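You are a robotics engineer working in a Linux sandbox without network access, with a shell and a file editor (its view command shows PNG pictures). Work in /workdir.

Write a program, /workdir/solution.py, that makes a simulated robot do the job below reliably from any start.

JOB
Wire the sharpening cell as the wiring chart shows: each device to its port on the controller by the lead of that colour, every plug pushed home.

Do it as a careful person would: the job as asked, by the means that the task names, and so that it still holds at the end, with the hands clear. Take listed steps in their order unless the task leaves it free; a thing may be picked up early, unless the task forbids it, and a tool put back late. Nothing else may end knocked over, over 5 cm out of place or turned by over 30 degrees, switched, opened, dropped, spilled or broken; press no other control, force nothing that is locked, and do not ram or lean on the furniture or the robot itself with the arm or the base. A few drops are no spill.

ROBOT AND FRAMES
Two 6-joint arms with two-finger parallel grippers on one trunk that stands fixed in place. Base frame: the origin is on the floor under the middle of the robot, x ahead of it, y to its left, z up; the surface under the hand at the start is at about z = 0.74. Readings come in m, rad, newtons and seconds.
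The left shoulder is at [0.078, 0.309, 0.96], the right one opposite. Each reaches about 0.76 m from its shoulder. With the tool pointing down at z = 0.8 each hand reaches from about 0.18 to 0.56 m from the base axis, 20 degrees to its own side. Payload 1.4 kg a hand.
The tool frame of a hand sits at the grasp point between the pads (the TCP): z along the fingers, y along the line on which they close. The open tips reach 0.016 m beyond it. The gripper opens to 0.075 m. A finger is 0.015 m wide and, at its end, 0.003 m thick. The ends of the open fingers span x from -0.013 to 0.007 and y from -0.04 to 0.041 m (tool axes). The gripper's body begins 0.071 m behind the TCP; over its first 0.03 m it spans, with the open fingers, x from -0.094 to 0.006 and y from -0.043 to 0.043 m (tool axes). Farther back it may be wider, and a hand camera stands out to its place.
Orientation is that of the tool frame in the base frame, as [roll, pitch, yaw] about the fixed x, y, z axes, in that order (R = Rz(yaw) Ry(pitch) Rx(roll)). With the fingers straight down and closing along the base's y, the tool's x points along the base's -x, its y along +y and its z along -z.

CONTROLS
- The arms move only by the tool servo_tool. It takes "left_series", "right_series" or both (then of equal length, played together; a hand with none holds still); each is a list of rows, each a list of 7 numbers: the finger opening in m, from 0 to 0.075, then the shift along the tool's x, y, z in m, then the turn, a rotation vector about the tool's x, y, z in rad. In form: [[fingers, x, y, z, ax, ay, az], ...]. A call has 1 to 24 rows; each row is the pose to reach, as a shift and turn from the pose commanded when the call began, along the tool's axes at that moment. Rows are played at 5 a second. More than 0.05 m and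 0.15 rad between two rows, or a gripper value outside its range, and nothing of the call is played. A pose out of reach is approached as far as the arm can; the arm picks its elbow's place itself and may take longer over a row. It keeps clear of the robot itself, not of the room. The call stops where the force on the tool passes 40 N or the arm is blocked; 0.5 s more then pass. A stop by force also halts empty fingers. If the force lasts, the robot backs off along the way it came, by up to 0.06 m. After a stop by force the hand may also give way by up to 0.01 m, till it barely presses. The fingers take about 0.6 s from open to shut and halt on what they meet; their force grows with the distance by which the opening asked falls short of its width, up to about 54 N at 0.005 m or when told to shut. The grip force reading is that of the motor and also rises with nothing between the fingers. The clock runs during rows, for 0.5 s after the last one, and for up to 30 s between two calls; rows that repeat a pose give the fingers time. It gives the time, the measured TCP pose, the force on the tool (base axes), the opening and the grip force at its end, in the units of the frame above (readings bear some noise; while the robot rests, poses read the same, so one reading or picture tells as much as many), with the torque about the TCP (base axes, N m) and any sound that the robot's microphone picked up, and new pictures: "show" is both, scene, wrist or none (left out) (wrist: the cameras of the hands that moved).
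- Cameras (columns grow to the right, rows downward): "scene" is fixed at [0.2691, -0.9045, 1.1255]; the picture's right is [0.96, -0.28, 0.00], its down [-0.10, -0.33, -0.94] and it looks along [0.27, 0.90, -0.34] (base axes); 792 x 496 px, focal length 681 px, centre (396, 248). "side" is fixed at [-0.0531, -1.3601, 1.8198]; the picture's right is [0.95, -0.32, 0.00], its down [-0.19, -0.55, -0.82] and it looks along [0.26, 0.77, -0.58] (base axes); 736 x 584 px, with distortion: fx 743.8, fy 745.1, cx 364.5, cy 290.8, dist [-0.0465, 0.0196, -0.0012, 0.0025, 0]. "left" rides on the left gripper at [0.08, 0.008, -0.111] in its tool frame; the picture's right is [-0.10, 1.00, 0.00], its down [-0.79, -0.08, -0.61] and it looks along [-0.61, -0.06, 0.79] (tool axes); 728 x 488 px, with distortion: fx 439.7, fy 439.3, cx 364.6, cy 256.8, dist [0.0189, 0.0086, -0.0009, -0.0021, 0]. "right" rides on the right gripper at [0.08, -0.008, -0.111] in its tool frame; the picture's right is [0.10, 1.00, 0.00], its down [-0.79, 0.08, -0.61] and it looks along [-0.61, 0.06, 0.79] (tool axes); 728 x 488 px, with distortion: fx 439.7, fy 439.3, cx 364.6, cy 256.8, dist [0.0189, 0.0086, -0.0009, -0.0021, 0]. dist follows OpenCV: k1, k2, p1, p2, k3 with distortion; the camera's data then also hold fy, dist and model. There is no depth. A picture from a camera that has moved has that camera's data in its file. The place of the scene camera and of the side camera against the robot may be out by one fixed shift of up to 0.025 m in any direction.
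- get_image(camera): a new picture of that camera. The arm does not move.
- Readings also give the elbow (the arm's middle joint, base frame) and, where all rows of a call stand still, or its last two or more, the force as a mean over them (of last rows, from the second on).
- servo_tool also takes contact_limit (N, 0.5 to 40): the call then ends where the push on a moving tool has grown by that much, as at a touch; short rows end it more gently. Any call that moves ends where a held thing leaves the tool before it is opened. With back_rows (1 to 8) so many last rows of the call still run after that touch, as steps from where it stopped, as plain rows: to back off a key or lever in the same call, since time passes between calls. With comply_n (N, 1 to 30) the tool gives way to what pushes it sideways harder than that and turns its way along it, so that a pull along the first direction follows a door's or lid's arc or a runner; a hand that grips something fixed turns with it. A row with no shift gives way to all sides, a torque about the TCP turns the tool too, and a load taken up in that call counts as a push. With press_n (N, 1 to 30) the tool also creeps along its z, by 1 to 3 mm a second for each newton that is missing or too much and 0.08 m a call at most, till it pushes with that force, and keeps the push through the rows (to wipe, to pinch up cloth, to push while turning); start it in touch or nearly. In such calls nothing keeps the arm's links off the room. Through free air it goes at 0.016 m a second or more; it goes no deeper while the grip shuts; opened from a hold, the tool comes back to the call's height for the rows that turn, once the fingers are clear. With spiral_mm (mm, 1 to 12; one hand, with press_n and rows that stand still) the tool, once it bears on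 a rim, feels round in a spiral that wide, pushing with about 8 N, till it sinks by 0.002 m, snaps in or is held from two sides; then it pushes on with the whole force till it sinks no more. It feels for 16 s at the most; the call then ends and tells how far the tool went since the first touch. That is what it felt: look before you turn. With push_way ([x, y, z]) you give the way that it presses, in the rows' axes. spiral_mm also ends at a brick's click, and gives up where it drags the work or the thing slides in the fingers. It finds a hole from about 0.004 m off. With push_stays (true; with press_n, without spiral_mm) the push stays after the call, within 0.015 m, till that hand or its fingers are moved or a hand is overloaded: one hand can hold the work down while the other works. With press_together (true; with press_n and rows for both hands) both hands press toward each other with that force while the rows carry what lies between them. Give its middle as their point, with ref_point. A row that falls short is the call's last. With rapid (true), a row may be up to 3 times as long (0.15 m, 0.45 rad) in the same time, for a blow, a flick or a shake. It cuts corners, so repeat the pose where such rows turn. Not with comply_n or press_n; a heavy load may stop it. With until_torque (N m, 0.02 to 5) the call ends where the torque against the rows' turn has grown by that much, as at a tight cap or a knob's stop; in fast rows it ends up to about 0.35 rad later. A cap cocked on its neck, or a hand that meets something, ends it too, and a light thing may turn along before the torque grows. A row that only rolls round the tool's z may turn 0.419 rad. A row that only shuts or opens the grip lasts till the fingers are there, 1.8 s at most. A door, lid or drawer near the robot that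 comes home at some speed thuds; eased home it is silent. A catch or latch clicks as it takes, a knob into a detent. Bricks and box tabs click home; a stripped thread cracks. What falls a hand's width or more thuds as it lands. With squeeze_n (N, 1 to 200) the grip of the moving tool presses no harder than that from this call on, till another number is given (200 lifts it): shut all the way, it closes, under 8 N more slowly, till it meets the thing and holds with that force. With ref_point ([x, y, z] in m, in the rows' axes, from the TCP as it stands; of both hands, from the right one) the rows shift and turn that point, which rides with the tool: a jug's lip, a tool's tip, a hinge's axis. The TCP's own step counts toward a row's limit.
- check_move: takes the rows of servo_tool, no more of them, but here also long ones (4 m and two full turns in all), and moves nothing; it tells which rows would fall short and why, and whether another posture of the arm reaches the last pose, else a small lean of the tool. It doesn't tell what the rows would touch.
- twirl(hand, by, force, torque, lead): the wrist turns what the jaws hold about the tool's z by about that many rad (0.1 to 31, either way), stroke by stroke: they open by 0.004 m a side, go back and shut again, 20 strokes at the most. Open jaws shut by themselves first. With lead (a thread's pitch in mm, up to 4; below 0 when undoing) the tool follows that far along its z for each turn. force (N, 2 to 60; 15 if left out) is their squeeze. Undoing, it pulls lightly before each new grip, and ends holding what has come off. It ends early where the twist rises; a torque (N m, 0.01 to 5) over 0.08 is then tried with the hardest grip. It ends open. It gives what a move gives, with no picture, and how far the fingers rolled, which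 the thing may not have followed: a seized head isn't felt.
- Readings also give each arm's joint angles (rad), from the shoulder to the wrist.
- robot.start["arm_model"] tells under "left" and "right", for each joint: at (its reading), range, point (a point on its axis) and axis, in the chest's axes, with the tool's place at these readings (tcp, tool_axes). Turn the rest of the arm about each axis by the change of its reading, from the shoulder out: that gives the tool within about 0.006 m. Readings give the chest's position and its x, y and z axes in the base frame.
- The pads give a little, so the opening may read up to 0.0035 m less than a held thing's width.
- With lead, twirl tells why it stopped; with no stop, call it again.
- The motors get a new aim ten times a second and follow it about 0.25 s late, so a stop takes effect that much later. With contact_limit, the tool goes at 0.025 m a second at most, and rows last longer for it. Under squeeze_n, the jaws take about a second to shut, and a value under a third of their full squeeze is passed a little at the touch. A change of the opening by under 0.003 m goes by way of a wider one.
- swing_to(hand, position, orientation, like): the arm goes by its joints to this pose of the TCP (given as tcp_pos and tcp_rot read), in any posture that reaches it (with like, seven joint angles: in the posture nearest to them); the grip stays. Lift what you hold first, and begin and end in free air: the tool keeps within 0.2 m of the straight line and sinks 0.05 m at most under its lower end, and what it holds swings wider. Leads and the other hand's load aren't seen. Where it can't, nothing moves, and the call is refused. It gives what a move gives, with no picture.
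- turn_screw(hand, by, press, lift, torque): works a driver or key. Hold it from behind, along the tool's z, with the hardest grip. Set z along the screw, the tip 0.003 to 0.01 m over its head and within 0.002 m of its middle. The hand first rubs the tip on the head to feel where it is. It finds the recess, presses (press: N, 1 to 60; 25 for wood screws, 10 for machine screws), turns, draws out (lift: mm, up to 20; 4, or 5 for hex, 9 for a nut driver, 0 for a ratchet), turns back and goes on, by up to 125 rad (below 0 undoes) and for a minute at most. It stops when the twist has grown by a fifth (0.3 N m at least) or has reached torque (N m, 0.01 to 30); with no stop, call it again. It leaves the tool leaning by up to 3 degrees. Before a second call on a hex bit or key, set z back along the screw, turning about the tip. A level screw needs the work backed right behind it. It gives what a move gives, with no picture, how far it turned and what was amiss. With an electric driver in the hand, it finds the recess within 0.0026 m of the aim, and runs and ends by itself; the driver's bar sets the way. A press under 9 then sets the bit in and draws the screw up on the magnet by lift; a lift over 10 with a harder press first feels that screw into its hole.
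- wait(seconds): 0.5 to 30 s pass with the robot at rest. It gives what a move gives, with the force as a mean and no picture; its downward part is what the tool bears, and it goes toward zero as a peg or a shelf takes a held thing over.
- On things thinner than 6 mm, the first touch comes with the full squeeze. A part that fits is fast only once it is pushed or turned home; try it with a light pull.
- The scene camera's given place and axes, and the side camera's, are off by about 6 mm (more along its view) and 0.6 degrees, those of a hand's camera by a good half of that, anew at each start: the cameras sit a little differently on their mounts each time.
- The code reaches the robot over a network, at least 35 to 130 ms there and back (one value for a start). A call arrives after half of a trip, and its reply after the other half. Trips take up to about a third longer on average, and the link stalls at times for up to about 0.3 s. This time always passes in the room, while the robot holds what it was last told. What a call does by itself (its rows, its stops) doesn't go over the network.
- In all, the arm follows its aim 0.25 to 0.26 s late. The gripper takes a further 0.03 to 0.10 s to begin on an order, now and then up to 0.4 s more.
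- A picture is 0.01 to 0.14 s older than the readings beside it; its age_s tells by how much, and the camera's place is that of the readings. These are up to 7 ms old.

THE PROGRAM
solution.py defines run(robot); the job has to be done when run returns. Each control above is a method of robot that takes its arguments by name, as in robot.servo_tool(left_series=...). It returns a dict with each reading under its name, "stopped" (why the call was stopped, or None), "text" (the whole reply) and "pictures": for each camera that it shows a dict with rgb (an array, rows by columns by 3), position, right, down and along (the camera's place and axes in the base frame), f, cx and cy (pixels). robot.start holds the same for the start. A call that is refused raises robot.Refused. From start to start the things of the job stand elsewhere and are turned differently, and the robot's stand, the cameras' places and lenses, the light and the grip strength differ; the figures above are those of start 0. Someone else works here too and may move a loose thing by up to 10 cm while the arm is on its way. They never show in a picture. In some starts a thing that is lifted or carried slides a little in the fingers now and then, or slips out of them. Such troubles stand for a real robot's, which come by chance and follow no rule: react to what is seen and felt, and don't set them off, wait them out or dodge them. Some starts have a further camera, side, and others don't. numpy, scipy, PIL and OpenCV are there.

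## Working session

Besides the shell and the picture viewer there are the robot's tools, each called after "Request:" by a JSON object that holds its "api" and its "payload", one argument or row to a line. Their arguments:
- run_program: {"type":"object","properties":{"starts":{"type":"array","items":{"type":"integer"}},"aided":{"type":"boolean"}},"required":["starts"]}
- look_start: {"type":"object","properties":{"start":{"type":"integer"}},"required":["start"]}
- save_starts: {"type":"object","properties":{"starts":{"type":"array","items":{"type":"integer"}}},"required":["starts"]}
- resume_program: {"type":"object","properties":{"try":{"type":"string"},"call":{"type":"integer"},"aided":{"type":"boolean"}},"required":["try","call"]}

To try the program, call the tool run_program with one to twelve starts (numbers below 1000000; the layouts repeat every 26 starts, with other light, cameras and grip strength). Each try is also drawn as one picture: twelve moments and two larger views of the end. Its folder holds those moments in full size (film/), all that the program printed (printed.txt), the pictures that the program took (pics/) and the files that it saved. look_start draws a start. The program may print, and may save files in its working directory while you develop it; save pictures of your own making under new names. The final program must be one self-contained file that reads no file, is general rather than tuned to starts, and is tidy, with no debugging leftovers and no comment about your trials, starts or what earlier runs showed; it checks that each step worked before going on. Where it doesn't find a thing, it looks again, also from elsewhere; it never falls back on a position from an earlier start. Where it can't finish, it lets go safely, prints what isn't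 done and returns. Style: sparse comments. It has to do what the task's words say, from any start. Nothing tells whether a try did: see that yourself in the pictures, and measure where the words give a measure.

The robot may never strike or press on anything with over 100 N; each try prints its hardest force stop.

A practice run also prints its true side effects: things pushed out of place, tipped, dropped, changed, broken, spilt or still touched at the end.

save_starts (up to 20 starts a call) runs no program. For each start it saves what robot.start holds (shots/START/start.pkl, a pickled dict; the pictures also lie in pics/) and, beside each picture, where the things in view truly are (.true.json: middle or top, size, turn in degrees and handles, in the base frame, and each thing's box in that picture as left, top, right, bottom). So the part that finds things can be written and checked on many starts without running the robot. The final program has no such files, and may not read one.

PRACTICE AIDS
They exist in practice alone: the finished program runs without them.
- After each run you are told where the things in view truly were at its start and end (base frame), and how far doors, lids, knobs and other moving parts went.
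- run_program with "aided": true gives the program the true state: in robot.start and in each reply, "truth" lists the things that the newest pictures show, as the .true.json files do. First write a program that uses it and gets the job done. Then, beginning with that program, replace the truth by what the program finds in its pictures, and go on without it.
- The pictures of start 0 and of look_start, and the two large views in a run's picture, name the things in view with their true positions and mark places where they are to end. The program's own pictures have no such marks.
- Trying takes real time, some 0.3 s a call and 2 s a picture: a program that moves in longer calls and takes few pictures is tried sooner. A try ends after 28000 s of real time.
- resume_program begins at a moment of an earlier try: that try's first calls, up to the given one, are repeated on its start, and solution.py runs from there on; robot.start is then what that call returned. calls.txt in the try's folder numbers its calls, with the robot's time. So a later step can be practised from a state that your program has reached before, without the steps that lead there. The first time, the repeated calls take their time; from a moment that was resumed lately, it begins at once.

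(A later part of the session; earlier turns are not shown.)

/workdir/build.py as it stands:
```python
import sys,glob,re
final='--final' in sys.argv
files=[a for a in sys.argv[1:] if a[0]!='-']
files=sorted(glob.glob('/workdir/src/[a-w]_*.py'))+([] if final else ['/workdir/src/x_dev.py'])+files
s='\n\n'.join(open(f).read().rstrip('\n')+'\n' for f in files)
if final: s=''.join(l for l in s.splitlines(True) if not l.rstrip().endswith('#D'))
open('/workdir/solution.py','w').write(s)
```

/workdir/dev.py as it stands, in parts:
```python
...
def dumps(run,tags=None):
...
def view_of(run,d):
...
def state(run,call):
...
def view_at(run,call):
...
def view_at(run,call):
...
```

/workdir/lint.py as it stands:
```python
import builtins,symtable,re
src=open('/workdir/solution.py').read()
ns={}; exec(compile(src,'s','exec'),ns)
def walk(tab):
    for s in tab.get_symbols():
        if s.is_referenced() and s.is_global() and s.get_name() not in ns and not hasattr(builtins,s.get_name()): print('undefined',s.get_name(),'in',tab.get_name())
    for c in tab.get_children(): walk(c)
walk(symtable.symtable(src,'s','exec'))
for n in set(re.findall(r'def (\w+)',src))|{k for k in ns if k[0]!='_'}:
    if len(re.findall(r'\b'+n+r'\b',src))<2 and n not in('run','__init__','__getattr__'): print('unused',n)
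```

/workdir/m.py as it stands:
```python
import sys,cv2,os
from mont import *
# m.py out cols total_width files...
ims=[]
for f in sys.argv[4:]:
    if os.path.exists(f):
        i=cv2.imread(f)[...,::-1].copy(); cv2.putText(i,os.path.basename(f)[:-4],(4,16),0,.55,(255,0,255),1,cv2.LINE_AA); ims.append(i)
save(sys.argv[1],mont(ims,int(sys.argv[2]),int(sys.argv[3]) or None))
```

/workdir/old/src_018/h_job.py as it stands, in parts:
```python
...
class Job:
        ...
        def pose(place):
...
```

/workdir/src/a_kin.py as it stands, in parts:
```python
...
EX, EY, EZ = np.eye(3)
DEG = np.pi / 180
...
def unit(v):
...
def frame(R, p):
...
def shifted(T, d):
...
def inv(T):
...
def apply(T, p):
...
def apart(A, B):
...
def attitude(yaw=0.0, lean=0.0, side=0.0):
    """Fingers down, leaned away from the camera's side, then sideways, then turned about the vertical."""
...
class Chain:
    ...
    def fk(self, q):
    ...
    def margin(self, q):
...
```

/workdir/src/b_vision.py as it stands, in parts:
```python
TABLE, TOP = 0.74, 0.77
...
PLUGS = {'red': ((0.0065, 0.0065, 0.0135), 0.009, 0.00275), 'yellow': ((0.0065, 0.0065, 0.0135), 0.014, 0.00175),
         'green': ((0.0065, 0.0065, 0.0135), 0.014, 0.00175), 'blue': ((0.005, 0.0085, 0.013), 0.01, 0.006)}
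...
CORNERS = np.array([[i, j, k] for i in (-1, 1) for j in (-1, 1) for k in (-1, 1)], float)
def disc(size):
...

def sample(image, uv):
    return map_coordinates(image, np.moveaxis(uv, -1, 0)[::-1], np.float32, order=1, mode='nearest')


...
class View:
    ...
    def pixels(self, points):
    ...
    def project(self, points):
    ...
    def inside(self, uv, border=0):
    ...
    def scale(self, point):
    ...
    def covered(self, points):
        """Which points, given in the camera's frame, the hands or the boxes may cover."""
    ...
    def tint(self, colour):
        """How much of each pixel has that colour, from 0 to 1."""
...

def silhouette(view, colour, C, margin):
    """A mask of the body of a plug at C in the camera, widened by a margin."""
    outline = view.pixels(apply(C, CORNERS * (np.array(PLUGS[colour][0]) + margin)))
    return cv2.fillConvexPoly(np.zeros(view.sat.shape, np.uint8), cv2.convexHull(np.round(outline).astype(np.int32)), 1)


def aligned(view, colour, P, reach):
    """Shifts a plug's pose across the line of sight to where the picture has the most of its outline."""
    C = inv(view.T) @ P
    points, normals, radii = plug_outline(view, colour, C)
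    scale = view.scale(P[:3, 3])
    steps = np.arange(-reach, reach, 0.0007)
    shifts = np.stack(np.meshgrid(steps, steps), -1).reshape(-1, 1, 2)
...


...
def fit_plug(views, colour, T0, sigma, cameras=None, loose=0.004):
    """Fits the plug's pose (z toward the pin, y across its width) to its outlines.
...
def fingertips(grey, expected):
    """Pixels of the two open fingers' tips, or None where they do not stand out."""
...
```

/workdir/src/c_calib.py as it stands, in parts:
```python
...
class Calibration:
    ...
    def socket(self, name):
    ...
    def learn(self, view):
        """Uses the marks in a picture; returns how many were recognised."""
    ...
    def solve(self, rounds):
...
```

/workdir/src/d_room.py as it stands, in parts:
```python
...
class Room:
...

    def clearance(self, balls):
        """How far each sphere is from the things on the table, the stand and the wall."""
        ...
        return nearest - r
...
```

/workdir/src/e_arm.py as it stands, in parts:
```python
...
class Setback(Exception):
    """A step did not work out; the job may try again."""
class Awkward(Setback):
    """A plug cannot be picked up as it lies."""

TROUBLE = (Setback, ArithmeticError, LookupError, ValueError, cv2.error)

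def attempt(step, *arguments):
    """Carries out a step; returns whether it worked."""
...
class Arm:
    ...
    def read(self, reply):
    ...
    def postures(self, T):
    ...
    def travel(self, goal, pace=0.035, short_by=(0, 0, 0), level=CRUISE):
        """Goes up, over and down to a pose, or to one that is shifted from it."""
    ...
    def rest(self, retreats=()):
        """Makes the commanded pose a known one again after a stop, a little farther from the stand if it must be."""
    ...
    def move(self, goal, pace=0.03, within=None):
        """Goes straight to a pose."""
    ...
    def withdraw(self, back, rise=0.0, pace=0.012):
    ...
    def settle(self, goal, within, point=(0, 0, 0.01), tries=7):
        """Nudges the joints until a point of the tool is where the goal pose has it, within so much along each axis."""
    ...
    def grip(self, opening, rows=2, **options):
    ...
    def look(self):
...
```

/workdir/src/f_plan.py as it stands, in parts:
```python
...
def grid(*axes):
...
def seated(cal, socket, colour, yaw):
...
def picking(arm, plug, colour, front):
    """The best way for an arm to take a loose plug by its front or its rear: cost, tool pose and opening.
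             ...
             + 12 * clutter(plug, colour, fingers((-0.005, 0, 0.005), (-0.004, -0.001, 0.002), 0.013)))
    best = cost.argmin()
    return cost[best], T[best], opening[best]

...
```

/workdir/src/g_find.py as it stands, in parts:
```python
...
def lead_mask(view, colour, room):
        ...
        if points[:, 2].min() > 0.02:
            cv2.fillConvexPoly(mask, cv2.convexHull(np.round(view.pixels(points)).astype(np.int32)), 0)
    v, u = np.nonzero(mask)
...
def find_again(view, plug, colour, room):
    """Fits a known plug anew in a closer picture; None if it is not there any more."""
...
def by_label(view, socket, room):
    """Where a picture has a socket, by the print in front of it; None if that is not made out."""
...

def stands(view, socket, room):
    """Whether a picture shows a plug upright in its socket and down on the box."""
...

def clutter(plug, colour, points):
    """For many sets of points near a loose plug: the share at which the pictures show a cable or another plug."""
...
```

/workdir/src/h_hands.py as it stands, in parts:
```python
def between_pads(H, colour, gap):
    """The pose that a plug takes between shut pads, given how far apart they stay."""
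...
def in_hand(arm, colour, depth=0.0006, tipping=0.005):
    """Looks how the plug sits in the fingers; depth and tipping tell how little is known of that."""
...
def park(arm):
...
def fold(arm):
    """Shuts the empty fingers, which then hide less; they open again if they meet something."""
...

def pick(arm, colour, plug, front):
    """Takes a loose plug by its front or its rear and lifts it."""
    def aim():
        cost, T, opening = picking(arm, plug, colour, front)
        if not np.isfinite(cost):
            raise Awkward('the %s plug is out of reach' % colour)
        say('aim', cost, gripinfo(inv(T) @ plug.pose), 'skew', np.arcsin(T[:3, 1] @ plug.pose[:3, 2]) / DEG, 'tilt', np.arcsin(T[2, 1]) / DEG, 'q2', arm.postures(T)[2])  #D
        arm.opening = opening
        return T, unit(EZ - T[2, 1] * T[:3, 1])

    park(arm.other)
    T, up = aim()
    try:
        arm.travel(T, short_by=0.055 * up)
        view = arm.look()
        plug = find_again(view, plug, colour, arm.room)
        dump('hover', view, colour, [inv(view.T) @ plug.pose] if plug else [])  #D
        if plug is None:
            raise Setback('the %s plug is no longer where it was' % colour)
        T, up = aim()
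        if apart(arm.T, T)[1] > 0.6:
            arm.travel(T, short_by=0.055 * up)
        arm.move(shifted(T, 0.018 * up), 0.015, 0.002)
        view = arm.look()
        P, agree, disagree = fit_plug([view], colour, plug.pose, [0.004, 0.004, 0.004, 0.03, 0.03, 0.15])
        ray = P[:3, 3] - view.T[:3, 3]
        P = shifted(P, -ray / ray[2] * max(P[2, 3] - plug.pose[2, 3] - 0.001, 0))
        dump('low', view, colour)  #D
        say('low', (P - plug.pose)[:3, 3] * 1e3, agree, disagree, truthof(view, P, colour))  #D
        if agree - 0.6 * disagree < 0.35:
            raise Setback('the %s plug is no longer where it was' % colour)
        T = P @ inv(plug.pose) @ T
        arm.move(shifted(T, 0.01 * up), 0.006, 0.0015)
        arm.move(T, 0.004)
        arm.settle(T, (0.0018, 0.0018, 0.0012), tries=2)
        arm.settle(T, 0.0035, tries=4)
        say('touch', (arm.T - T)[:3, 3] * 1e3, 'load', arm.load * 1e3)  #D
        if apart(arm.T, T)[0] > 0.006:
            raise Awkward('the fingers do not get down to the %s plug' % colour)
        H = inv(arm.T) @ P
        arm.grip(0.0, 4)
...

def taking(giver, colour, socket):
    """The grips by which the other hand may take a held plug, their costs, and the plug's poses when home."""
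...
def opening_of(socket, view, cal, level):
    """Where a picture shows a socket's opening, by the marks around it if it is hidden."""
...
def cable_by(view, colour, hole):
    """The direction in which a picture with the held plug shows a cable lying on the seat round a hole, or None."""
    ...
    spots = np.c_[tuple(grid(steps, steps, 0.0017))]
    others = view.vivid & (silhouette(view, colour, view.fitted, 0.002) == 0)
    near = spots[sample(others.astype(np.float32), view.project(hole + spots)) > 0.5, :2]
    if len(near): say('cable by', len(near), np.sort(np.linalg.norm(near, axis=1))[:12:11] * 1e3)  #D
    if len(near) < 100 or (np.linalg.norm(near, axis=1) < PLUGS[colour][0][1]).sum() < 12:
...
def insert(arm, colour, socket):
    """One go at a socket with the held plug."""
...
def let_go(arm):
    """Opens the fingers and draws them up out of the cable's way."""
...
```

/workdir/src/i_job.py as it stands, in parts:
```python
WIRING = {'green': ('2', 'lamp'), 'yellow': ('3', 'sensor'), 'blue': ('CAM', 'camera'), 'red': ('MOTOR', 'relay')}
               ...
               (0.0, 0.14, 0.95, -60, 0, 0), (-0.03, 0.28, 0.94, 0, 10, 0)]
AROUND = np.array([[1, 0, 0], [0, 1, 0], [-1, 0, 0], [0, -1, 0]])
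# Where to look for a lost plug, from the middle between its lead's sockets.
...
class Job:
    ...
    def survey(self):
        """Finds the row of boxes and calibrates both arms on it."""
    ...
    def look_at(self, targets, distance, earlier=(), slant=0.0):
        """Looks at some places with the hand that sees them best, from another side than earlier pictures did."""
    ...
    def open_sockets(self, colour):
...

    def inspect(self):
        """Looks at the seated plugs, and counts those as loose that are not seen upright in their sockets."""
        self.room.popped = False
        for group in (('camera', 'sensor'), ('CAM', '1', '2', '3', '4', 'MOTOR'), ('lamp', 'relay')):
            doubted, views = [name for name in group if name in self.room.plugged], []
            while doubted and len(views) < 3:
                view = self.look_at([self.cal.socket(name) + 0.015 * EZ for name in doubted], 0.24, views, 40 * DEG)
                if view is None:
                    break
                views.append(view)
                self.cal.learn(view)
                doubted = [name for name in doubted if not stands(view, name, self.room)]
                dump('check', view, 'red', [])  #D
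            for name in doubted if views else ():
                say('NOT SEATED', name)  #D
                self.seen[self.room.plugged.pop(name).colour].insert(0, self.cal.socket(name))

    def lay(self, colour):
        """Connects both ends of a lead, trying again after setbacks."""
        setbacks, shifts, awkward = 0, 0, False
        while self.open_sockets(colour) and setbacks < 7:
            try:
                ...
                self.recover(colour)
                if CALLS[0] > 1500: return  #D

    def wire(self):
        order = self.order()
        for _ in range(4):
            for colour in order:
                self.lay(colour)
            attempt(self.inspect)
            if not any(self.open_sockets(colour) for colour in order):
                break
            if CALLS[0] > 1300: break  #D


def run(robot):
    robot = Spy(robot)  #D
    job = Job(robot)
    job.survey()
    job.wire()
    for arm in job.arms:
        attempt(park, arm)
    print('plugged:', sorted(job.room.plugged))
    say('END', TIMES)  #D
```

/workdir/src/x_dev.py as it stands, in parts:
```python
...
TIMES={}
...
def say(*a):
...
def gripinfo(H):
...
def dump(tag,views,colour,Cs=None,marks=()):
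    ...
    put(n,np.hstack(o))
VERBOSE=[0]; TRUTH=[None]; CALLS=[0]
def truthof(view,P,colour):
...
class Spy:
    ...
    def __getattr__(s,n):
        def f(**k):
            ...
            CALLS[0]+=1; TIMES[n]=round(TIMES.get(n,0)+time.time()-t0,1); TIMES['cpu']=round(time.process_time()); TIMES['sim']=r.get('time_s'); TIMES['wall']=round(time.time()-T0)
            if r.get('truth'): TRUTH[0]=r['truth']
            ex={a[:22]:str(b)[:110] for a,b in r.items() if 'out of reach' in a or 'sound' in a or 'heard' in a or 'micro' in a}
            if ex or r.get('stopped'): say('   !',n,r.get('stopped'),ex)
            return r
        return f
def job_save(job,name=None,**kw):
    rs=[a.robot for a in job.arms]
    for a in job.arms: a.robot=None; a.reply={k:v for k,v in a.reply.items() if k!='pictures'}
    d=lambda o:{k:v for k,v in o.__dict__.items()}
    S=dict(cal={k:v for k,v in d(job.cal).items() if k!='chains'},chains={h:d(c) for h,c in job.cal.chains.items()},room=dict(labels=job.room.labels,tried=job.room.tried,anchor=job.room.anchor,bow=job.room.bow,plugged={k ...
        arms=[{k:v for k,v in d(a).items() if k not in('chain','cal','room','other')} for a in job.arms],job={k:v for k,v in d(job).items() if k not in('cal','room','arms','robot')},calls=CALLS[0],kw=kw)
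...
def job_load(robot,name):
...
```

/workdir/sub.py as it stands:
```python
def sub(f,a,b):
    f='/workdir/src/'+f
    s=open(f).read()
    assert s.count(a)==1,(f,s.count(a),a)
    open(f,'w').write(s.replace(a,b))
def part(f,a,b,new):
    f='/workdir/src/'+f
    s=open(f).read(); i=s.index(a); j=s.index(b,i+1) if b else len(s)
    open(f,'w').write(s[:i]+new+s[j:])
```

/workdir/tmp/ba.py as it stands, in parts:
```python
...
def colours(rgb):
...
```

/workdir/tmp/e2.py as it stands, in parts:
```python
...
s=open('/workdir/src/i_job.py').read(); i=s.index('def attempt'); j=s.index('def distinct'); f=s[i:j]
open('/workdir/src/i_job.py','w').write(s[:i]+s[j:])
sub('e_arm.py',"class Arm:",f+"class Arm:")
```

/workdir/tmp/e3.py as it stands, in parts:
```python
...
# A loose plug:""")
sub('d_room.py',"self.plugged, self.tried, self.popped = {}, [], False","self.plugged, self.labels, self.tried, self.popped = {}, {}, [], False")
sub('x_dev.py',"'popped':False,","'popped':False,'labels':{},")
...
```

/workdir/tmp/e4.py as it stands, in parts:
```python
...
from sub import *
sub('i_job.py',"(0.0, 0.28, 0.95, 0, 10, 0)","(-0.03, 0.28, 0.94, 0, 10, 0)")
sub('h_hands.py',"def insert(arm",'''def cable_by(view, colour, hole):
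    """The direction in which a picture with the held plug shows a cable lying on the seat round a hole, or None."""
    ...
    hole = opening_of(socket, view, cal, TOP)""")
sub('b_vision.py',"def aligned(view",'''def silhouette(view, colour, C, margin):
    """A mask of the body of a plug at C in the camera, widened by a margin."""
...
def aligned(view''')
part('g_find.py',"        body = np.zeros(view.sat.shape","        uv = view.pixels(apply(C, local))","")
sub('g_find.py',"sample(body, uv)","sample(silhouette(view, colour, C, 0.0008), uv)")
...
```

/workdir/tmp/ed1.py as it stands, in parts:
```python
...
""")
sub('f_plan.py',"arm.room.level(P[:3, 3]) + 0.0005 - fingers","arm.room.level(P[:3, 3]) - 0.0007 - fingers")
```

View /workdir/tmp/m.png

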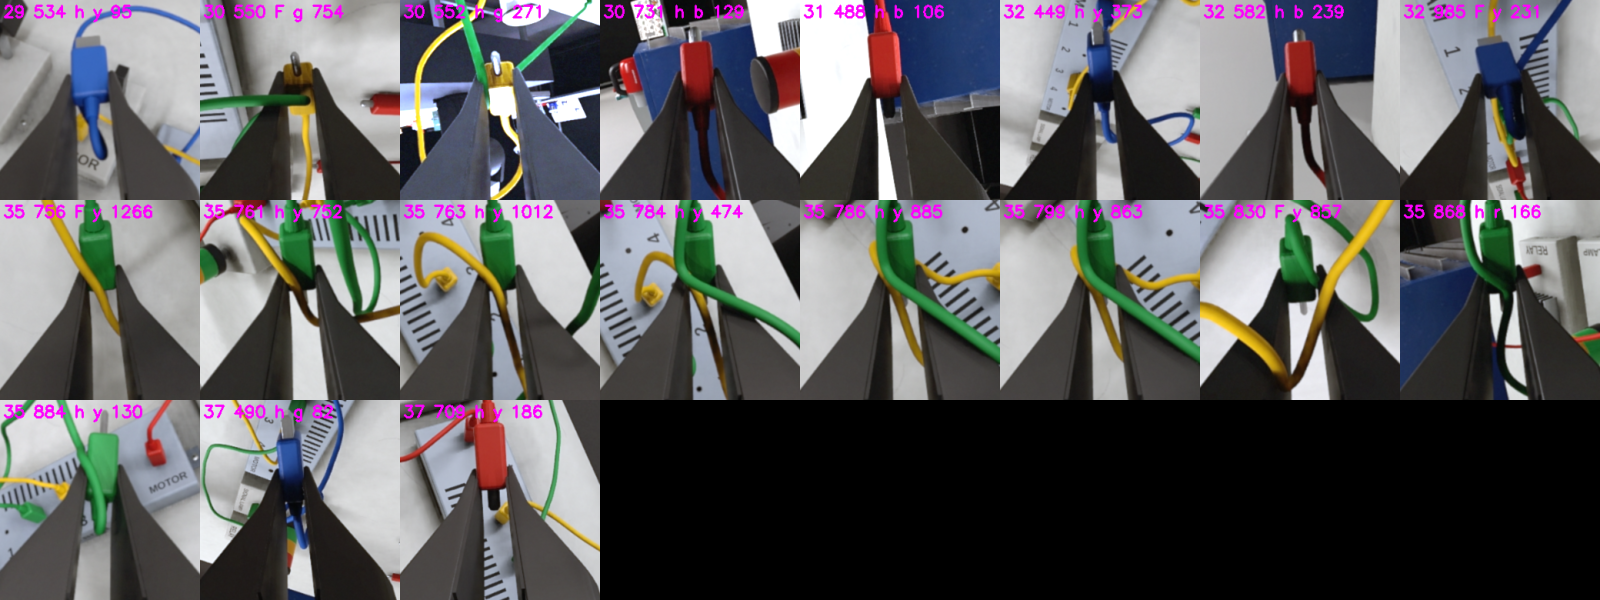

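```bash
cd /workdir && cat > tmp/e1.py <<'E'
from sub import *
sub('d_room.py','''    def clearance(self, balls):''','''    def laid(self, besides):
        """The colours of the other leads that are fast in a socket."""
        return {seat.colour for seat in self.plugged.values()} - {besides}

    def clearance(self, balls):''')
open('src/g_find.py','a').write('''

def overlain(plug, colours, points):
    """For many sets of points near a loose plug: the share at which the pictures show a lead of one of some colours."""
    local, hits = apply(inv(plug.pose), points), np.zeros(points.shape[:-1])
    for colour in colours:
        hits += np.prod([sample(cv2.dilate(view.tint(colour), disc(5)), view.pixels(apply(C, local)))
                         for view, C in plug.sights], axis=0)
    return hits.mean(-1)


def in_jaws(view, colour, room):
    """Whether a picture of a held plug shows another lead's cable at the fingertips."""
    x, way, z = grid((0.006,), (-1, 1), (0.018, -0.02))
    corners = np.vstack([apply(inv(view.mount), np.c_[x, way * (0.0115 - 0.25 * z), z]),
                         apply(view.fitted, CORNERS * PLUGS[colour][0])])
    jaws, count = hull_mask(view, corners), 0
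    for other in room.laid(colour):
        mask = (view.tint(other) > 0.5).astype(np.uint8)
        near, bulky = (cv2.morphologyEx(mask, cv2.MORPH_OPEN, disc(size)) for size in (7, 19))
        count += (jaws & (near > cv2.dilate(bulky, disc(31)))).sum()
    if count: say('in jaws', count)  #D
    return count > 150
''')
part('b_vision.py','def silhouette(','def aligned(','''def hull_mask(view, points):
    """A mask of what lies between some points, given in the camera's frame."""
    outline = cv2.convexHull(np.round(view.pixels(points)).astype(np.int32))
    return cv2.fillConvexPoly(np.zeros(view.sat.shape, np.uint8), outline, 1)


def silhouette(view, colour, C, margin):
    """A mask of the body of a plug at C in the camera, widened by a margin."""
    return hull_mask(view, apply(C, CORNERS * (np.array(PLUGS[colour][0]) + margin)))


''')
sub('g_find.py',"cv2.fillConvexPoly(mask, cv2.convexHull(np.round(view.pixels(points)).astype(np.int32)), 0)","mask[hull_mask(view, points) > 0] = 0")
sub('f_plan.py','''    best = cost.argmin()
    return cost[best], T[best], opening[best]''','''    jaws = np.c_[tuple(grid((-0.01, -0.003, 0.004), np.arange(-2, 3) * 0.007, np.arange(-4, 2) * 0.005))]
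    ok = np.isfinite(cost)
    cost[ok] += 4.5 * np.minimum(25 * overlain(plug, arm.room.laid(colour), apply(T[ok], jaws)), 1)
    best = cost.argmin()
    if ok.any(): say('    overlain', overlain(plug, arm.room.laid(colour), apply(T[[best]], jaws)), (overlain(plug, arm.room.laid(colour), apply(T[ok], jaws)) > 0.02).mean())  #D
    return cost[best], T[best], opening[best]''')
part('h_hands.py','def pick(','def taking(','''def pick(arm, colour, plug, front):
    """Takes a loose plug by its front or its rear and lifts it."""
    def aim():
        cost, T, opening = picking(arm, plug, colour, front)
        if not np.isfinite(cost):
            raise Awkward('the %s plug is out of reach' % colour)
        say('aim', cost, gripinfo(inv(T) @ plug.pose), 'skew', np.arcsin(T[:3, 1] @ plug.pose[:3, 2]) / DEG, 'tilt', np.arcsin(T[2, 1]) / DEG, 'q2', arm.postures(T)[2])  #D
        # The fingers stay shut down to this height, so that no cable that arches above gets between them.
        height = 0.021 + 0.016 * np.tan(min(np.arcsin(abs(plug.pose[2, 2])), 65 * DEG))
        if height > 0.05:
            arm.opening = opening
        return T, unit(EZ - T[2, 1] * T[:3, 1]), opening, height

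    park(arm.other)
    fold(arm)
    T, up, opening, height = aim()
    try:
        arm.travel(T, short_by=0.055 * up)
        view = arm.look()
        plug = find_again(view, plug, colour, arm.room)
        dump('hover', view, colour, [inv(view.T) @ plug.pose] if plug else [])  #D
        if plug is None:
            raise Setback('the %s plug is no longer where it was' % colour)
        T, up, opening, height = aim()
        if apart(arm.T, T)[1] > 0.6:
            arm.travel(T, short_by=0.055 * up)
        arm.move(shifted(T, 0.055 * up), 0.015)
        arm.move(shifted(T, height * up), 0.012, 0.003)
        arm.grip(opening, 3)
        arm.move(shifted(T, 0.018 * up), 0.012, 0.002)
        view = arm.look()
        P, agree, disagree = fit_plug([view], colour, plug.pose, [0.004, 0.004, 0.004, 0.03, 0.03, 0.15])
        ray = P[:3, 3] - view.T[:3, 3]
        P = shifted(P, -ray / ray[2] * max(P[2, 3] - plug.pose[2, 3] - 0.001, 0))
        dump('low', view, colour)  #D
        say('low', (P - plug.pose)[:3, 3] * 1e3, agree, disagree, truthof(view, P, colour))  #D
        if agree - 0.6 * disagree < 0.35:
            raise Setback('the %s plug is no longer where it was' % colour)
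        T = P @ inv(plug.pose) @ T
        arm.move(shifted(T, 0.01 * up), 0.006, 0.0015)
        arm.move(T, 0.004)
        arm.settle(T, (0.0018, 0.0018, 0.0012), tries=2)
        arm.settle(T, 0.0035, tries=4)
        say('touch', (arm.T - T)[:3, 3] * 1e3, 'load', arm.load * 1e3)  #D
        if apart(arm.T, T)[0] > 0.006:
            raise Awkward('the fingers do not get down to the %s plug' % colour)
        H = inv(arm.T) @ P
        arm.grip(0.0, 4)
        say('shut', arm.hand, gripinfo(H), arm.gap, arm.reply['stopped'])  #D
        arm.plug = between_pads(H, colour, arm.gap)
    finally:
        arm.room.tried.append(T)
    lift(arm, colour)


def lift(arm, colour):
    """Lifts a plug that has just been gripped, and puts it back if another lead's cable comes up with it."""
    T = arm.T
    for rise, depth, tipping in ((0.04, 0.0015, 0.06), (0.035, 0.001, 0.02)):
        arm.withdraw(0, rise, 0.012)
        if not in_jaws(in_hand(arm, colour, depth, tipping), colour, arm.room) or len(arm.room.tried) > 5:
            return
    arm.move(shifted(T, 0.004 * EZ), 0.01)
    let_go(arm)
    raise Setback('another cable is caught with the %s plug' % colour)


''')
sub('x_dev.py',"            if r.get('truth'): TRUTH[0]=r['truth']\n","""            if r.get('truth'):
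                TRUTH[0]=T=r['truth']
                for t in (T['things'] if isinstance(T,dict) else T):
                    if t['name'].endswith(' plug') and t.get('tilt',90)<15 and .78<t['centre'][2]<.789:
                        key=(t['name'][0],min(UP,key=lambda k:abs(k[1]-t['centre'][1])+(k[0]!=t['name'][0]),default=(0,9))[1])
                        if key not in UP or abs(key[1]-t['centre'][1])>.01: key=(t['name'][0],t['centre'][1])
                        now=round((t['centre'][2]-(.782 if key[0] in 'yg' else .784))*1e3)
                        if UP.get(key)!=now: say('  UP',key[0],key[1],now,'tilt',t.get('tilt'))
                        UP[key]=now
""")
sub('x_dev.py',"VERBOSE=[0];","UP={}; VERBOSE=[0];")
E
PYTHONPATH=. python3 tmp/e1.py && grep -n "lift" src/*.py | cut -c1-120
cat > tmp/r_slow.py <<'E'
def run(robot):
    robot = Spy(robot)
    job,kw=job_load(robot,'/workdir/runs/037_start30/s0550.pkl'); CALLS[0]=585
    for a in job.arms:
        a.read(robot.start); a.aim_q=a.motors.copy(); a.aim=a.chain.fk(a.aim_q)
    L,R=job.arms
    R.opening=R.gap
    L.rest(); R.rest()
    for a in job.arms: dump('over',a.look(),'red',[])
    T = frame(attitude(0, 25 * DEG), [0.3, 0.36 * R.side, 1.04])
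    say('q',R.q,R.T[:3,3],L.T[:3,3])
    attempt(R.travel,T,PACE)
    say('q',R.q,R.T[:3,3],R.force)
    for a in job.arms: dump('over',a.look(),'red',[])
    print(open('log.txt').read())
PACE=0.008
E
python3 build.py tmp/r_slow.py && python3 lint.py | grep -v "in top"; grep -n "open(" old/*.py tmp/r*.py 2>/dev/null | head -3; ls tmp/*.py | head -40 | tr '\n' ' '; grep -l job_load tmp/*.py t*.py 2>/dev/null
```

```text
src/a_kin.py:135:        lift = np.arctan2(r, z) - np.arctan2(self.fore * np.sin(bend), self.upper + self.fore * c)
src/a_kin.py:138:        return self.square + np.stack([s[0] * yaw, lift, elbow, pitch - lift - elbow, s[1] * side, s[2]
src/a_kin.py:142:        yaw, lift, elbow, pitch, side, roll = (q - self.square).T
src/a_kin.py:143:        yaw, side, roll, pitch = yaw * self.signs[0], side * self.signs[1], roll * self.signs[2], pitch
src/a_kin.py:144:        angles = np.c_[lift, lift + elbow + self.crook, pitch]
src/f_plan.py:124:    lift = np.maximum(arm.room.level(P[:3, 3]) - 0.0007 - fingers((-0.003, 0.006), (0.002,), 0.016)[..
src/f_plan.py:125:    T = shifted(T, np.outer(lift, EZ))
src/f_plan.py:126:    cost += (strain(arm, T, 2 * half[1] + SPREAD)[0] + end_on(phi) + (lift / 0.004) ** 2 + np.where(li
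src/f_plan.py:166:    lift = np.maximum(floor - 0.0015 - tips[..., 2].min(1), 0)
src/f_plan.py:167:    T, tips = shifted(T, np.outer(lift, EZ)), tips + np.outer(lift, EZ)[:, None]
src/h_hands.py:66:    """Takes a loose plug by its front or its rear and lifts it."""
src/h_hands.py:117:    lift(arm, colour)
src/h_hands.py:120:def lift(arm, colour):
unused NUM
unused LOG
old/x_id.py:30:    pickle.dump(log,open('log.pkl','wb'))
old/x_survey.py:32:    pickle.dump(log,open('log.pkl','wb'))
old/y_exp5.py:14:    pickle.dump(LOG,open('log.pkl','wb'))
tmp/a.py tmp/an1.py tmp/an2.py tmp/b1.py tmp/b2.py tmp/b3.py tmp/b4.py tmp/b5.py tmp/b6.py tmp/b7.py tmp/ba.py tmp/ba2.py tmp/e1.py tmp/e2.py tmp/e3.py tmp/e4.py tmp/e_play.py tmp/ed1.py tmp/land.py tmp/off.py tmp/p1.py tmp/p2.py tmp/p3.py tmp/p4.py tmp/q1.py tmp/q2.py tmp/q3.py tmp/r1.py tmp/r_slow.py tmp/rect.py tmp/t1.py tmp/t10.py tmp/t11.py tmp/t12.py tmp/t13.py tmp/t14.py tmp/t15.py tmp/t2.py tmp/t20.py tmp/t21.py tmp/a.py
tmp/b1.py
tmp/b2.py
tmp/r_slow.py
tmp/v5.py
tmp/y_r.py
```

```bash
cd /workdir && cat tmp/y_r.py; python3 - <<'E'
from sub import *
sub('h_hands.py',"    lift(arm, colour)\n","    lift_clear(arm, colour)\n")
sub('h_hands.py',"def lift(arm, colour):","def lift_clear(arm, colour):")
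E
```

```text
def run(robot):
    robot=Spy(robot); job,kw=job_load(robot,'/workdir/runs/018_start0/s0320.pkl'); colour,socket=kw.get('colour'),kw.get('socket'); A={a.hand:a for a in job.arms}; arm=A.get(kw.get('hand'))
    a=A['right']
    def st(t): say(t,'lag',a.aim_q-a.q,'q',a.q)
    T=a.chain.fk(a.q)
    r=robot.swing_to(hand='right',position=T[:3,3].tolist(),orientation=Rot.from_matrix(T[:3,:3]).as_euler('xyz').tolist(),like=list(a.reply['right_joint angles']))
    say(r['text']); q0=a.q.copy(); a.aim,a.aim_q=T,q0; a.read(r); st('after swing')
    for d in ([0,0,-.03],[0,0,.03],[.03,0,0],[-.03,0,0]):
        a.move(shifted(a.T,d)); st('moved')
    T=a.chain.fk(a.q)
    r=robot.swing_to(hand='right',position=T[:3,3].tolist(),orientation=Rot.from_matrix(T[:3,:3]).as_euler('xyz').tolist(),like=list(a.reply['right_joint angles']))
    q0=a.q.copy(); a.aim,a.aim_q=T,q0; a.read(r); st('after swing')
    for d in ([0,0,-.03],[0,0,.03],[.03,0,0],[-.03,0,0]):
        a.move(shifted(a.T,d)); st('moved')
    a.move(frame(attitude(0,30*DEG),[.29,-.2,.9])); a.move(frame(attitude(0,30*DEG),[.27,-.2,.82])); say(a.reply['text'][:900])
```

```bash
cd /workdir && python3 build.py tmp/r_slow.py
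```

```text
(no output)
```

Request:
{"api": "resume_program", "payload": {
  "try": "037_start30",
  "call": 585,
  "aided": true
}}

```text
start 30: the program ran to its end; ended at 875 s after 8 calls; force stops 0; side effects: wc blue lead is still touched; wc green lead is still touched; picture: runs/038_start30/film.png
truly, at the start (base frame, m): blue lead middle [0.632, 0.162, 0.743]; blue plug middle [0.542, 0.185, 0.745], turned -85.0 degrees; blue plug middle [0.555, 0.046, 0.745], turned -85.0 degrees; yellow lead middle [0.601, 0.022, 0.743]; yellow plug middle [0.495, 0.092, 0.746], turned -80.0 degrees; yellow plug middle [0.519, -0.046, 0.746], turned -80.0 degrees; green lead middle [0.6, -0.191, 0.745]; green plug middle [0.507, -0.137, 0.746], turned -95.0 degrees; green plug middle [0.495, -0.277, 0.746], turned -95.0 degrees; red lead middle [0.549, -0.27, 0.743]; red plug middle [0.464, -0.18, 0.746], turned -102.0 degrees; red plug middle [0.434, -0.317, 0.746], turned -102.0 degrees; door lever middle [0.039, 0.572, 1.021], turned to -0.0 degrees (shut 0.0, open 40.0)
truly, at the end (base frame, m): blue lead middle [0.324, -0.057, 0.86]; blue plug middle [0.323, -0.055, 0.807], turned -174.0 degrees; blue plug middle [0.305, 0.025, 0.784], turned -179.0 degrees; yellow lead middle [0.344, -0.156, 0.805]; yellow plug middle [0.426, -0.074, 0.749], turned 170.0 degrees; yellow plug middle [0.305, -0.101, 0.782], turned -151.0 degrees; green lead middle [0.307, -0.119, 0.876]; green plug middle [0.305, -0.06, 0.783], turned -65.0 degrees; green plug middle [0.338, -0.155, 0.783], turned -97.0 degrees; red lead middle [0.549, -0.27, 0.743]; red plug middle [0.464, -0.18, 0.746], turned -102.0 degrees; red plug middle [0.434, -0.318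, 0.746], turned -103.0 degrees; wiring chart middle [0.734, -0.078, 0.888], turned -90.0 degrees
truly, parts that move: door lever turns from 0 (shut) to 40 (open) degrees: -0 at the start, -0 to -0 on the way, -0 at the end
 586   UP b 0.025 0 tilt 1
 586   UP y -0.10 0 tilt 0
 586   UP g -0.06 1 tilt 3
 589 q (0.1 -0.3 2.2 0.7 1.3 0.4) (0.324 -0.215 0.959) (0.330 -0.091 0.940)
 591 q (-0.3 -0.3 1.9 1.1 1.5 -0.2) (0.3 -0.4 1.0) (1.0 0.3 -1.3)
```

```bash
cd /workdir && cat > tmp/q4.py <<'E'
import re,glob,sys,numpy as np
R=[]
for d in sorted(glob.glob('runs/%s_start*'%sys.argv[1])):
    lab=None
    for l in open(d+'/log.txt'):
        w=l.split()
        if w[1]=='label': lab=float(w[3])
        if w[1]=='stands':
            m=re.search(r'TRUE \((\S+) (\S+) (\S+)\) tilt (\d+)',l)
            if m and int(m.group(4))<20: R.append((d[-2:],int(w[0]),w[2],float(w[4]),float(w[6]),float(w[8]),float(w[10]),float(w[11]),float(w[12]),-float(m.group(3)),int(m.group(4)),lab))
            lab=None
for n in ('camera','CAM','sensor','3','2','lamp','MOTOR','relay'):
    r=[x for x in R if x[2]==n]
    print(n,' '.join('%.1f%s%s'%(x[3],'' if x[9]<1.25 else '[%.1f]'%x[9],'' if x[11] and x[11]>.7 else '?' if x[11] and x[11]>.5 else '!') for x in r))
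E
python3 tmp/q4.py 037; grep -h "label sensor" runs/037_start35/log.txt
```

```text
camera 0.9 1.8 0.8 1.2 0.8 -1.1 -0.8 -0.9 -0.8 1.0 1.4 1.3 1.4 0.4 -0.1 1.9 1.1 1.2 1.3
CAM 0.1 2.5[1.6] 1.2[1.6] 1.3 0.0 -1.1 -0.8 -0.9 -0.8 -0.7 2.2[2.5] 1.3[2.4] 2.0[2.2] -0.8 0.7 -0.1 0.5 -0.7 0.2
sensor 0.3 -0.6 -0.2 -0.2 -0.2 0.1 0.1 0.1 0.2 0.3 0.3 -0.8 0.1 0.6[2.4]! -0.2 -0.3
3 0.8 0.6! 0.5 0.9 0.3 0.5 0.6 0.2 0.1 0.5 0.2 0.9 1.4 0.5 1.6[1.3] 1.3[1.4] 0.4 0.6
2 -0.6 1.0 0.4 -0.1 -0.6 -0.3 -0.0 -0.2 -1.0 -0.3 1.6 0.4 0.2 0.7 -0.3 0.3
lamp 0.5 -0.6 0.6 1.3 3.5[2.9] 3.4[2.9] 3.2[2.8] 0.8 0.0 0.2 0.5 0.1 0.5 0.0 0.9 -0.0 0.6
MOTOR 1.0 1.2 0.6 0.4 1.1 0.2 1.3 0.5 2.0[1.6] 2.8[1.4]? 3.4! 0.0 0.7 0.9 1.0 0.7 1.0
relay -0.1 0.1 -0.0 0.8 0.8 1.1 0.3 0.4 0.6 0.3 0.4 -0.0 0.2 1.1 0.3 0.3
 923   label sensor 0.34 (-1.2 0.6)
```

```bash
cd /workdir && cat > tmp/e1.py <<'E'
from sub import *
part('g_find.py','def stands(','def clutter(','''def seat_gap(view, socket, room):
    """How high a picture shows a plug above its socket, and the weight of that; no weight if it is not upright there."""
    seat, hole = room.plugged[socket], by_label(view, socket, room)
    spread = 0.0006 if hole is not None else 0.0018
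    hole = room.cal.socket(socket) if hole is None else hole
    home = shifted(seated(room.cal, socket, *seat), hole - room.cal.socket(socket))
    P, agree, disagree = fit_plug([view], seat.colour, home, [0.004, 0.004, 0.001, 0.12, 0.12, 0.3])
    ray = unit(apply(P, EZ * PLUGS[seat.colour][0][2]) - view.T[:3, 3])
    height, _, miss = np.linalg.solve(np.c_[EZ, -ray, unit(np.cross(EZ, ray))], view.T[:3, 3] - hole)
    say('stands', socket, 'height', height * 1e3, 'miss', miss * 1e3, 'slant', np.arccos(-ray[2]) / DEG, 'tilt', np.arccos(-P[2, 2]) / DEG, agree, disagree, truthof(view, P, seat.colour))  #D
    upright = agree - 0.6 * disagree > 0.45 and -P[2, 2] > np.cos(11 * DEG) and abs(miss) < 0.004 and height > -0.005
    return height, upright / spread ** 2


def is_home(readings, last):
    """Whether heights with their weights put a plug down on its box; the last look decides a doubt in its favour."""
    heights, weights = np.transpose(readings)
    if not weights.any():
        return False
    spread = weights.sum() ** -0.5
    return np.average(heights, weights=weights) < (0.0012 + spread if last else 0.0018 - spread)


''')
part('i_job.py','    def inspect(self):','    def lay(self','''    def inspect(self):
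        """Looks at the seated plugs, and counts those as loose that are not seen home in their sockets."""
        self.room.popped = False
        for group in (('camera', 'sensor'), ('CAM', '1', '2', '3', '4', 'MOTOR'), ('lamp', 'relay')):
            doubted, views = {name: [] for name in group if name in self.room.plugged}, []
            while doubted and len(views) < 3:
                view = self.look_at([self.cal.socket(name) + 0.015 * EZ for name in doubted], 0.24, views, 40 * DEG)
                if view is None:
                    break
                views.append(view)
                self.cal.learn(view)
                for name, readings in doubted.items():
                    readings.append(seat_gap(view, name, self.room))
                doubted = {name: readings for name, readings in doubted.items() if not is_home(readings, False)}
                dump('check', view, 'red', [])  #D
            for name, readings in doubted.items():
                if readings and not is_home(readings, True):
                    say('NOT SEATED', name)  #D
                    self.seen[self.room.plugged.pop(name).colour].insert(0, self.cal.socket(name))

''')
sub('i_job.py','while self.open_sockets(colour) and setbacks < 7:',"while self.open_sockets(colour) and setbacks < 7 and self.arms[0].reply['time_s'] < PATIENCE:")
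sub('i_job.py','''                if CALLS[0] > 1500: return  #D
''','')
sub('i_job.py','AROUND = np.array','PATIENCE = 5000\nAROUND = np.array')
part('i_job.py','    def wire(self):',None,'''    def wire(self):
        self.survey()
        order = self.order()
        for _ in range(4):
            for colour in order:
                attempt(self.lay, colour)
            attempt(self.inspect)
            if not any(self.open_sockets(colour) for colour in order):
                break


def run(robot):
    robot = Spy(robot)  #D
    job = Job(robot)
    try:
        job.wire()
    except TROUBLE as trouble:
        print('Stopped early: %s.' % trouble)
    attempt(job.recover, None)
    missing = [(colour, socket) for colour in WIRING for socket in job.open_sockets(colour)]
    for colour, socket in missing:
        print('Not done: the %s lead is not plugged into socket "%s".' % (colour, socket))
    if not missing:
        print('All four leads are plugged in.')
    say('END', TIMES)  #D
''')
sub('e_arm.py',"TROUBLE = (Setback, ArithmeticError, LookupError, ValueError, cv2.error)","TROUBLE = (Setback, ArithmeticError, LookupError, TypeError, ValueError, cv2.error)")
E
PYTHONPATH=. python3 tmp/e1.py; grep -H -B1 -A4 RAKE runs/037_start*/log.txt | grep -v lower | cut -c15-150; o=""; for s in 27 28 31 32; do for c in $(grep RAKE runs/037_start$s/log.txt | awk '{print $1}'); do o="$o runs/037_start$s/d$(printf %04d $c)_socket.jpg"; done; done; python3 m.py tmp/m.png 5 1500 $o
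```

```text
27/log.txt- 206 cable by 365 (5.6 6.2)
27/log.txt: 206 RAKE (0.200 0.980 0.000) -4.50 0.045
27/log.txt- 231 landed (0.128 0.018 0.000) away (0.996 0.088 -0.000)
27/log.txt- 234    ! servo_tool None {'heard': 'snap'}

28/log.txt- 424 cable by 566 (0.000 1.000)
28/log.txt: 424 RAKE (0.952 -0.307 0.000) -4.50 0.045
28/log.txt- 450 landed (2.2 -1.0 0.0) away (-0.044 -0.999 -0.000)
28/log.txt- 456 push 4:-0.5 8:-1.3 11:-1.5 14:-2.1 relaxed -0.04952 False TRUE (-2.2 3.8 2.4) tilt 2 yaw -179.0

31/log.txt- 597 cable by 704 (4.9 5.4)
31/log.txt: 597 RAKE (-0.517 -0.856 0.000) -3.44 0.045
31/log.txt- 621 landed (-0.275 0.724 0.000) away (-0.805 0.593 -0.000)
31/log.txt- 624    ! servo_tool None {'heard': 'snap'}

32/log.txt- 795 cable by 491 (1.5 2.2)
32/log.txt: 795 RAKE (0.386 0.922 0.000) -4.50 0.045
32/log.txt- 833 landed (0.012 0.449 0.000) away (0.976 -0.219 -0.000)
32/log.txt- 836    ! servo_tool None {'heard': 'snap'}
```

View /workdir/tmp/m.png

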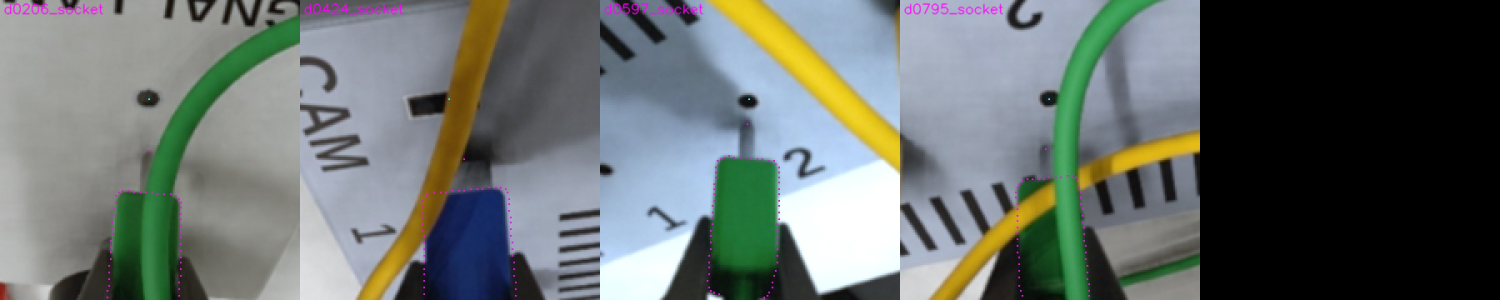

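```bash
cd /workdir && python3 - <<'E'
from sub import *
sub('h_hands.py','''    others = view.vivid & (silhouette(view, colour, view.fitted, 0.002) == 0)
    near = spots[sample(others.astype(np.float32), view.project(hole + spots)) > 0.5, :2]
''','''    others = (view.vivid & (silhouette(view, colour, view.fitted, 0.002) == 0)).astype(np.uint8)
    # A cable that looks too thick hangs in the air, nearer to the camera.
    near = spots[sample(thinner(others, 0.0046 * view.scale(hole)), view.project(hole + spots)) > 0.5, :2]
''')
sub('b_vision.py','''def sample(image, uv):''','''def thinner(mask, width):
    """A mask without its parts that are at least so wide."""
    wide = (cv2.distanceTransform(mask, cv2.DIST_L2, 5) > width / 2).astype(np.uint8)
    return (mask > cv2.dilate(wide, disc(2.6 * width))).astype(np.uint8)


def sample(image, uv):''')
sub('g_find.py','''        mask = (view.tint(other) > 0.5).astype(np.uint8)
        near, bulky = (cv2.morphologyEx(mask, cv2.MORPH_OPEN, disc(size)) for size in (7, 19))
        count += (jaws & (near > cv2.dilate(bulky, disc(31)))).sum()
''','''        mask = cv2.morphologyEx((view.tint(other) > 0.5).astype(np.uint8), cv2.MORPH_OPEN, disc(7))
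        count += (jaws & thinner(mask, 19)).sum()
''')
E
grep -H "RAKE\|cable by" runs/03[56]_start*/log.txt | cut -c1-90; ls runs/036_start20/pics | wc -l
cat > tmp/q5.py <<'E'
from dev import *
import dev,re
dev.say=say=lambda *a:print('   ',*a)
for run,c,colour,sock in [('037_start27',206,'green','lamp'),('037_start28',424,'blue','CAM'),('037_start31',597,'green','2'),('037_start32',795,'green','2')]+[(r,int(l.split()[0]),'red','MOTOR') for r in ('035_start20','036_start20') for l in open(f'runs/{r}/log.txt') if 'cable by' in l]:
    try: v=view_at(run,c); job=state(run,c)
    except Exception as e: print(run,c,'no',e); continue
    hole=opening_of(sock,v,job.cal,TOP)
    others=(v.vivid&(silhouette(v,colour,v.fitted,.002)==0)).astype(np.uint8); u=v.project(hole).astype(int)
    print(run,c,cable_by(v,colour,hole),'width',2*cv2.distanceTransform(others,cv2.DIST_L2,5)[u[1]-25:u[1]+25,u[0]-25:u[0]+25].max()/v.scale(hole)*1e3)
for run,c,colour,cols in [('037_start30',550,'yellow',['green']),('037_start35',756,'green',['yellow']),('037_start35',830,'green',['yellow']),('037_start26',457,'blue',['yellow'])]:
    job=state(run,c); print(in_jaws(view_at(run,c),colour,job.room))
E
PYTHONPATH=$PYTHONPATH:. python3 tmp/q5.py | grep -v hole
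```

```text
32Traceback (most recent call last):
  File "/workdir/tmp/q5.py", line 4, in <module>
    for run,c,colour,sock in [('037_start27',206,'green','lamp'),('037_start28',424,'blue','CAM'),('037_start31',597,'green','2'),('037_start32',795,'green','2')]+[(r,int(l.split()[0]),'red','MOTOR') for r in ('035_start20','036_start20') for l in open(f'runs/{r}/log.txt') if 'cable by' in l]:
                                                                                                                                                                                                                                                        ~~~~^^^^^^^^^^^^^^^^^^^^^
FileNotFoundError: [Errno 2] No such file or directory: 'runs/035_start20/log.txt'
```

```bash
cd /workdir && ls runs/035_start20 runs/036_start20 | tr '\n' ' '; sed -i "s/+\[(r,int.*'cable by' in l\]:/:/" tmp/q5.py; PYTHONPATH=$PYTHONPATH:. python3 tmp/q5.py | grep -v hole
```

```text
runs/035_start20: calls.txt film film.png pics printed.txt solution.py  runs/036_start20: calls.txt d0004_survey.jpg d0006_survey.jpg d0008_survey.jpg d0010_survey.jpg d0012_survey.jpg d0014_survey.jpg d0017_survey.jpg d0019_survey.jpg d0021_survey.jpg d0023_survey.jpg d0025_survey.jpg d0027_survey.jpg film film.png log.txt pics printed.txt solution.py survey.pkl views.pkl 037_start27 206 None width 4.876819233031655
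037_start28 424 None width 6.6387800632529945
    cable by 146 [6.5   7.616]
037_start31 597 None width 5.850369690393523
037_start32 795 None width 5.765981413489911
    in jaws 754
True
    in jaws 1266
True
    in jaws 857
True
False
```

```bash
cd /workdir && cat > tmp/q6.py <<'E'
from dev import *
W=[]
for s in range(26,38):
    run='037_start%d'%s
    for tag,colour,Cs,vs in dumps(run,['low']):
        v=view_of(run,vs[0]); P=v.T@v.fitted
        if abs(P[2,2])>.05: continue
        p=apply(P,[0,0,-.045]); u=v.project(p).astype(int)
        if not v.inside(u,15) or v.covered(apply(inv(v.T),p[None]))[0]: continue
        d=cv2.distanceTransform(v.vivid.astype(np.uint8),cv2.DIST_L2,5)[u[1]-5:u[1]+5,u[0]-14:u[0]+14].max()
        if d>2: W.append(2*d/v.scale(p)*1e3)
print(np.sort(W).round(1))
E
PYTHONPATH=$PYTHONPATH:. python3 tmp/q6.py; python3 build.py && python3 lint.py | grep -v "in top"; python3 tmp/p3.py 2>&1 | tail -3
```

```text
[3.3 3.3 3.3 3.3 3.4 3.4 3.4 3.4 3.5 3.5 3.6 3.7 3.7 3.7 3.7 3.7 3.7 3.8 3.8 3.8 3.8 3.8 3.8 3.8 3.8 3.9 3.9 4.  4.  4.  4.  4.  4.  4.1 4.1 4.1 4.1 4.1 4.1 4.1 4.1 4.2
 4.2 4.2 4.2 4.2 4.2 4.2 4.2 4.3 4.3 4.4 4.4 4.4 4.5 4.5 4.5 4.5 4.5 4.5 4.5 4.5 4.6 4.6 4.6 4.6 4.6 4.6 4.6 4.6 4.6 4.7 4.7 4.7 4.7 4.8 4.8 4.9 4.9 4.9 5.1 5.3 5.3 5.3
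 6.5]
unused job_load
unused NUM
unused LOG
23 g  1.3 rF pick 1.0 q1.22 P | y  1.2 lF pick 0.8 q1.27 P | b  2.6 lF pick 1.8 q1.23 P | r  2.6 rF pick 0.8 q1.74 P 0.5s
24 g  3.6 rF pick 3.2 q0.97 P | y  2.1 lF pick 1.7 q0.97 P | b  3.5 lF pick 1.7 q1.12 P | r  2.4 rF pick 0.9 q1.14 P 0.6s
25 g  1.4 lF pick 1.0 q1.18 P | y  1.4 lF pick 1.0 q1.20 P | b  4.0 lF pick 2.5 q0.98 P | r  2.7 rF pick 2.4 q1.04 P 0.6s
```

```bash
cd /workdir && sed -i 's/thinner(others, 0.0046/thinner(others, 0.0051/' src/h_hands.py && python3 build.py && cp -r src old/src_039
```

```text
(no output)
```

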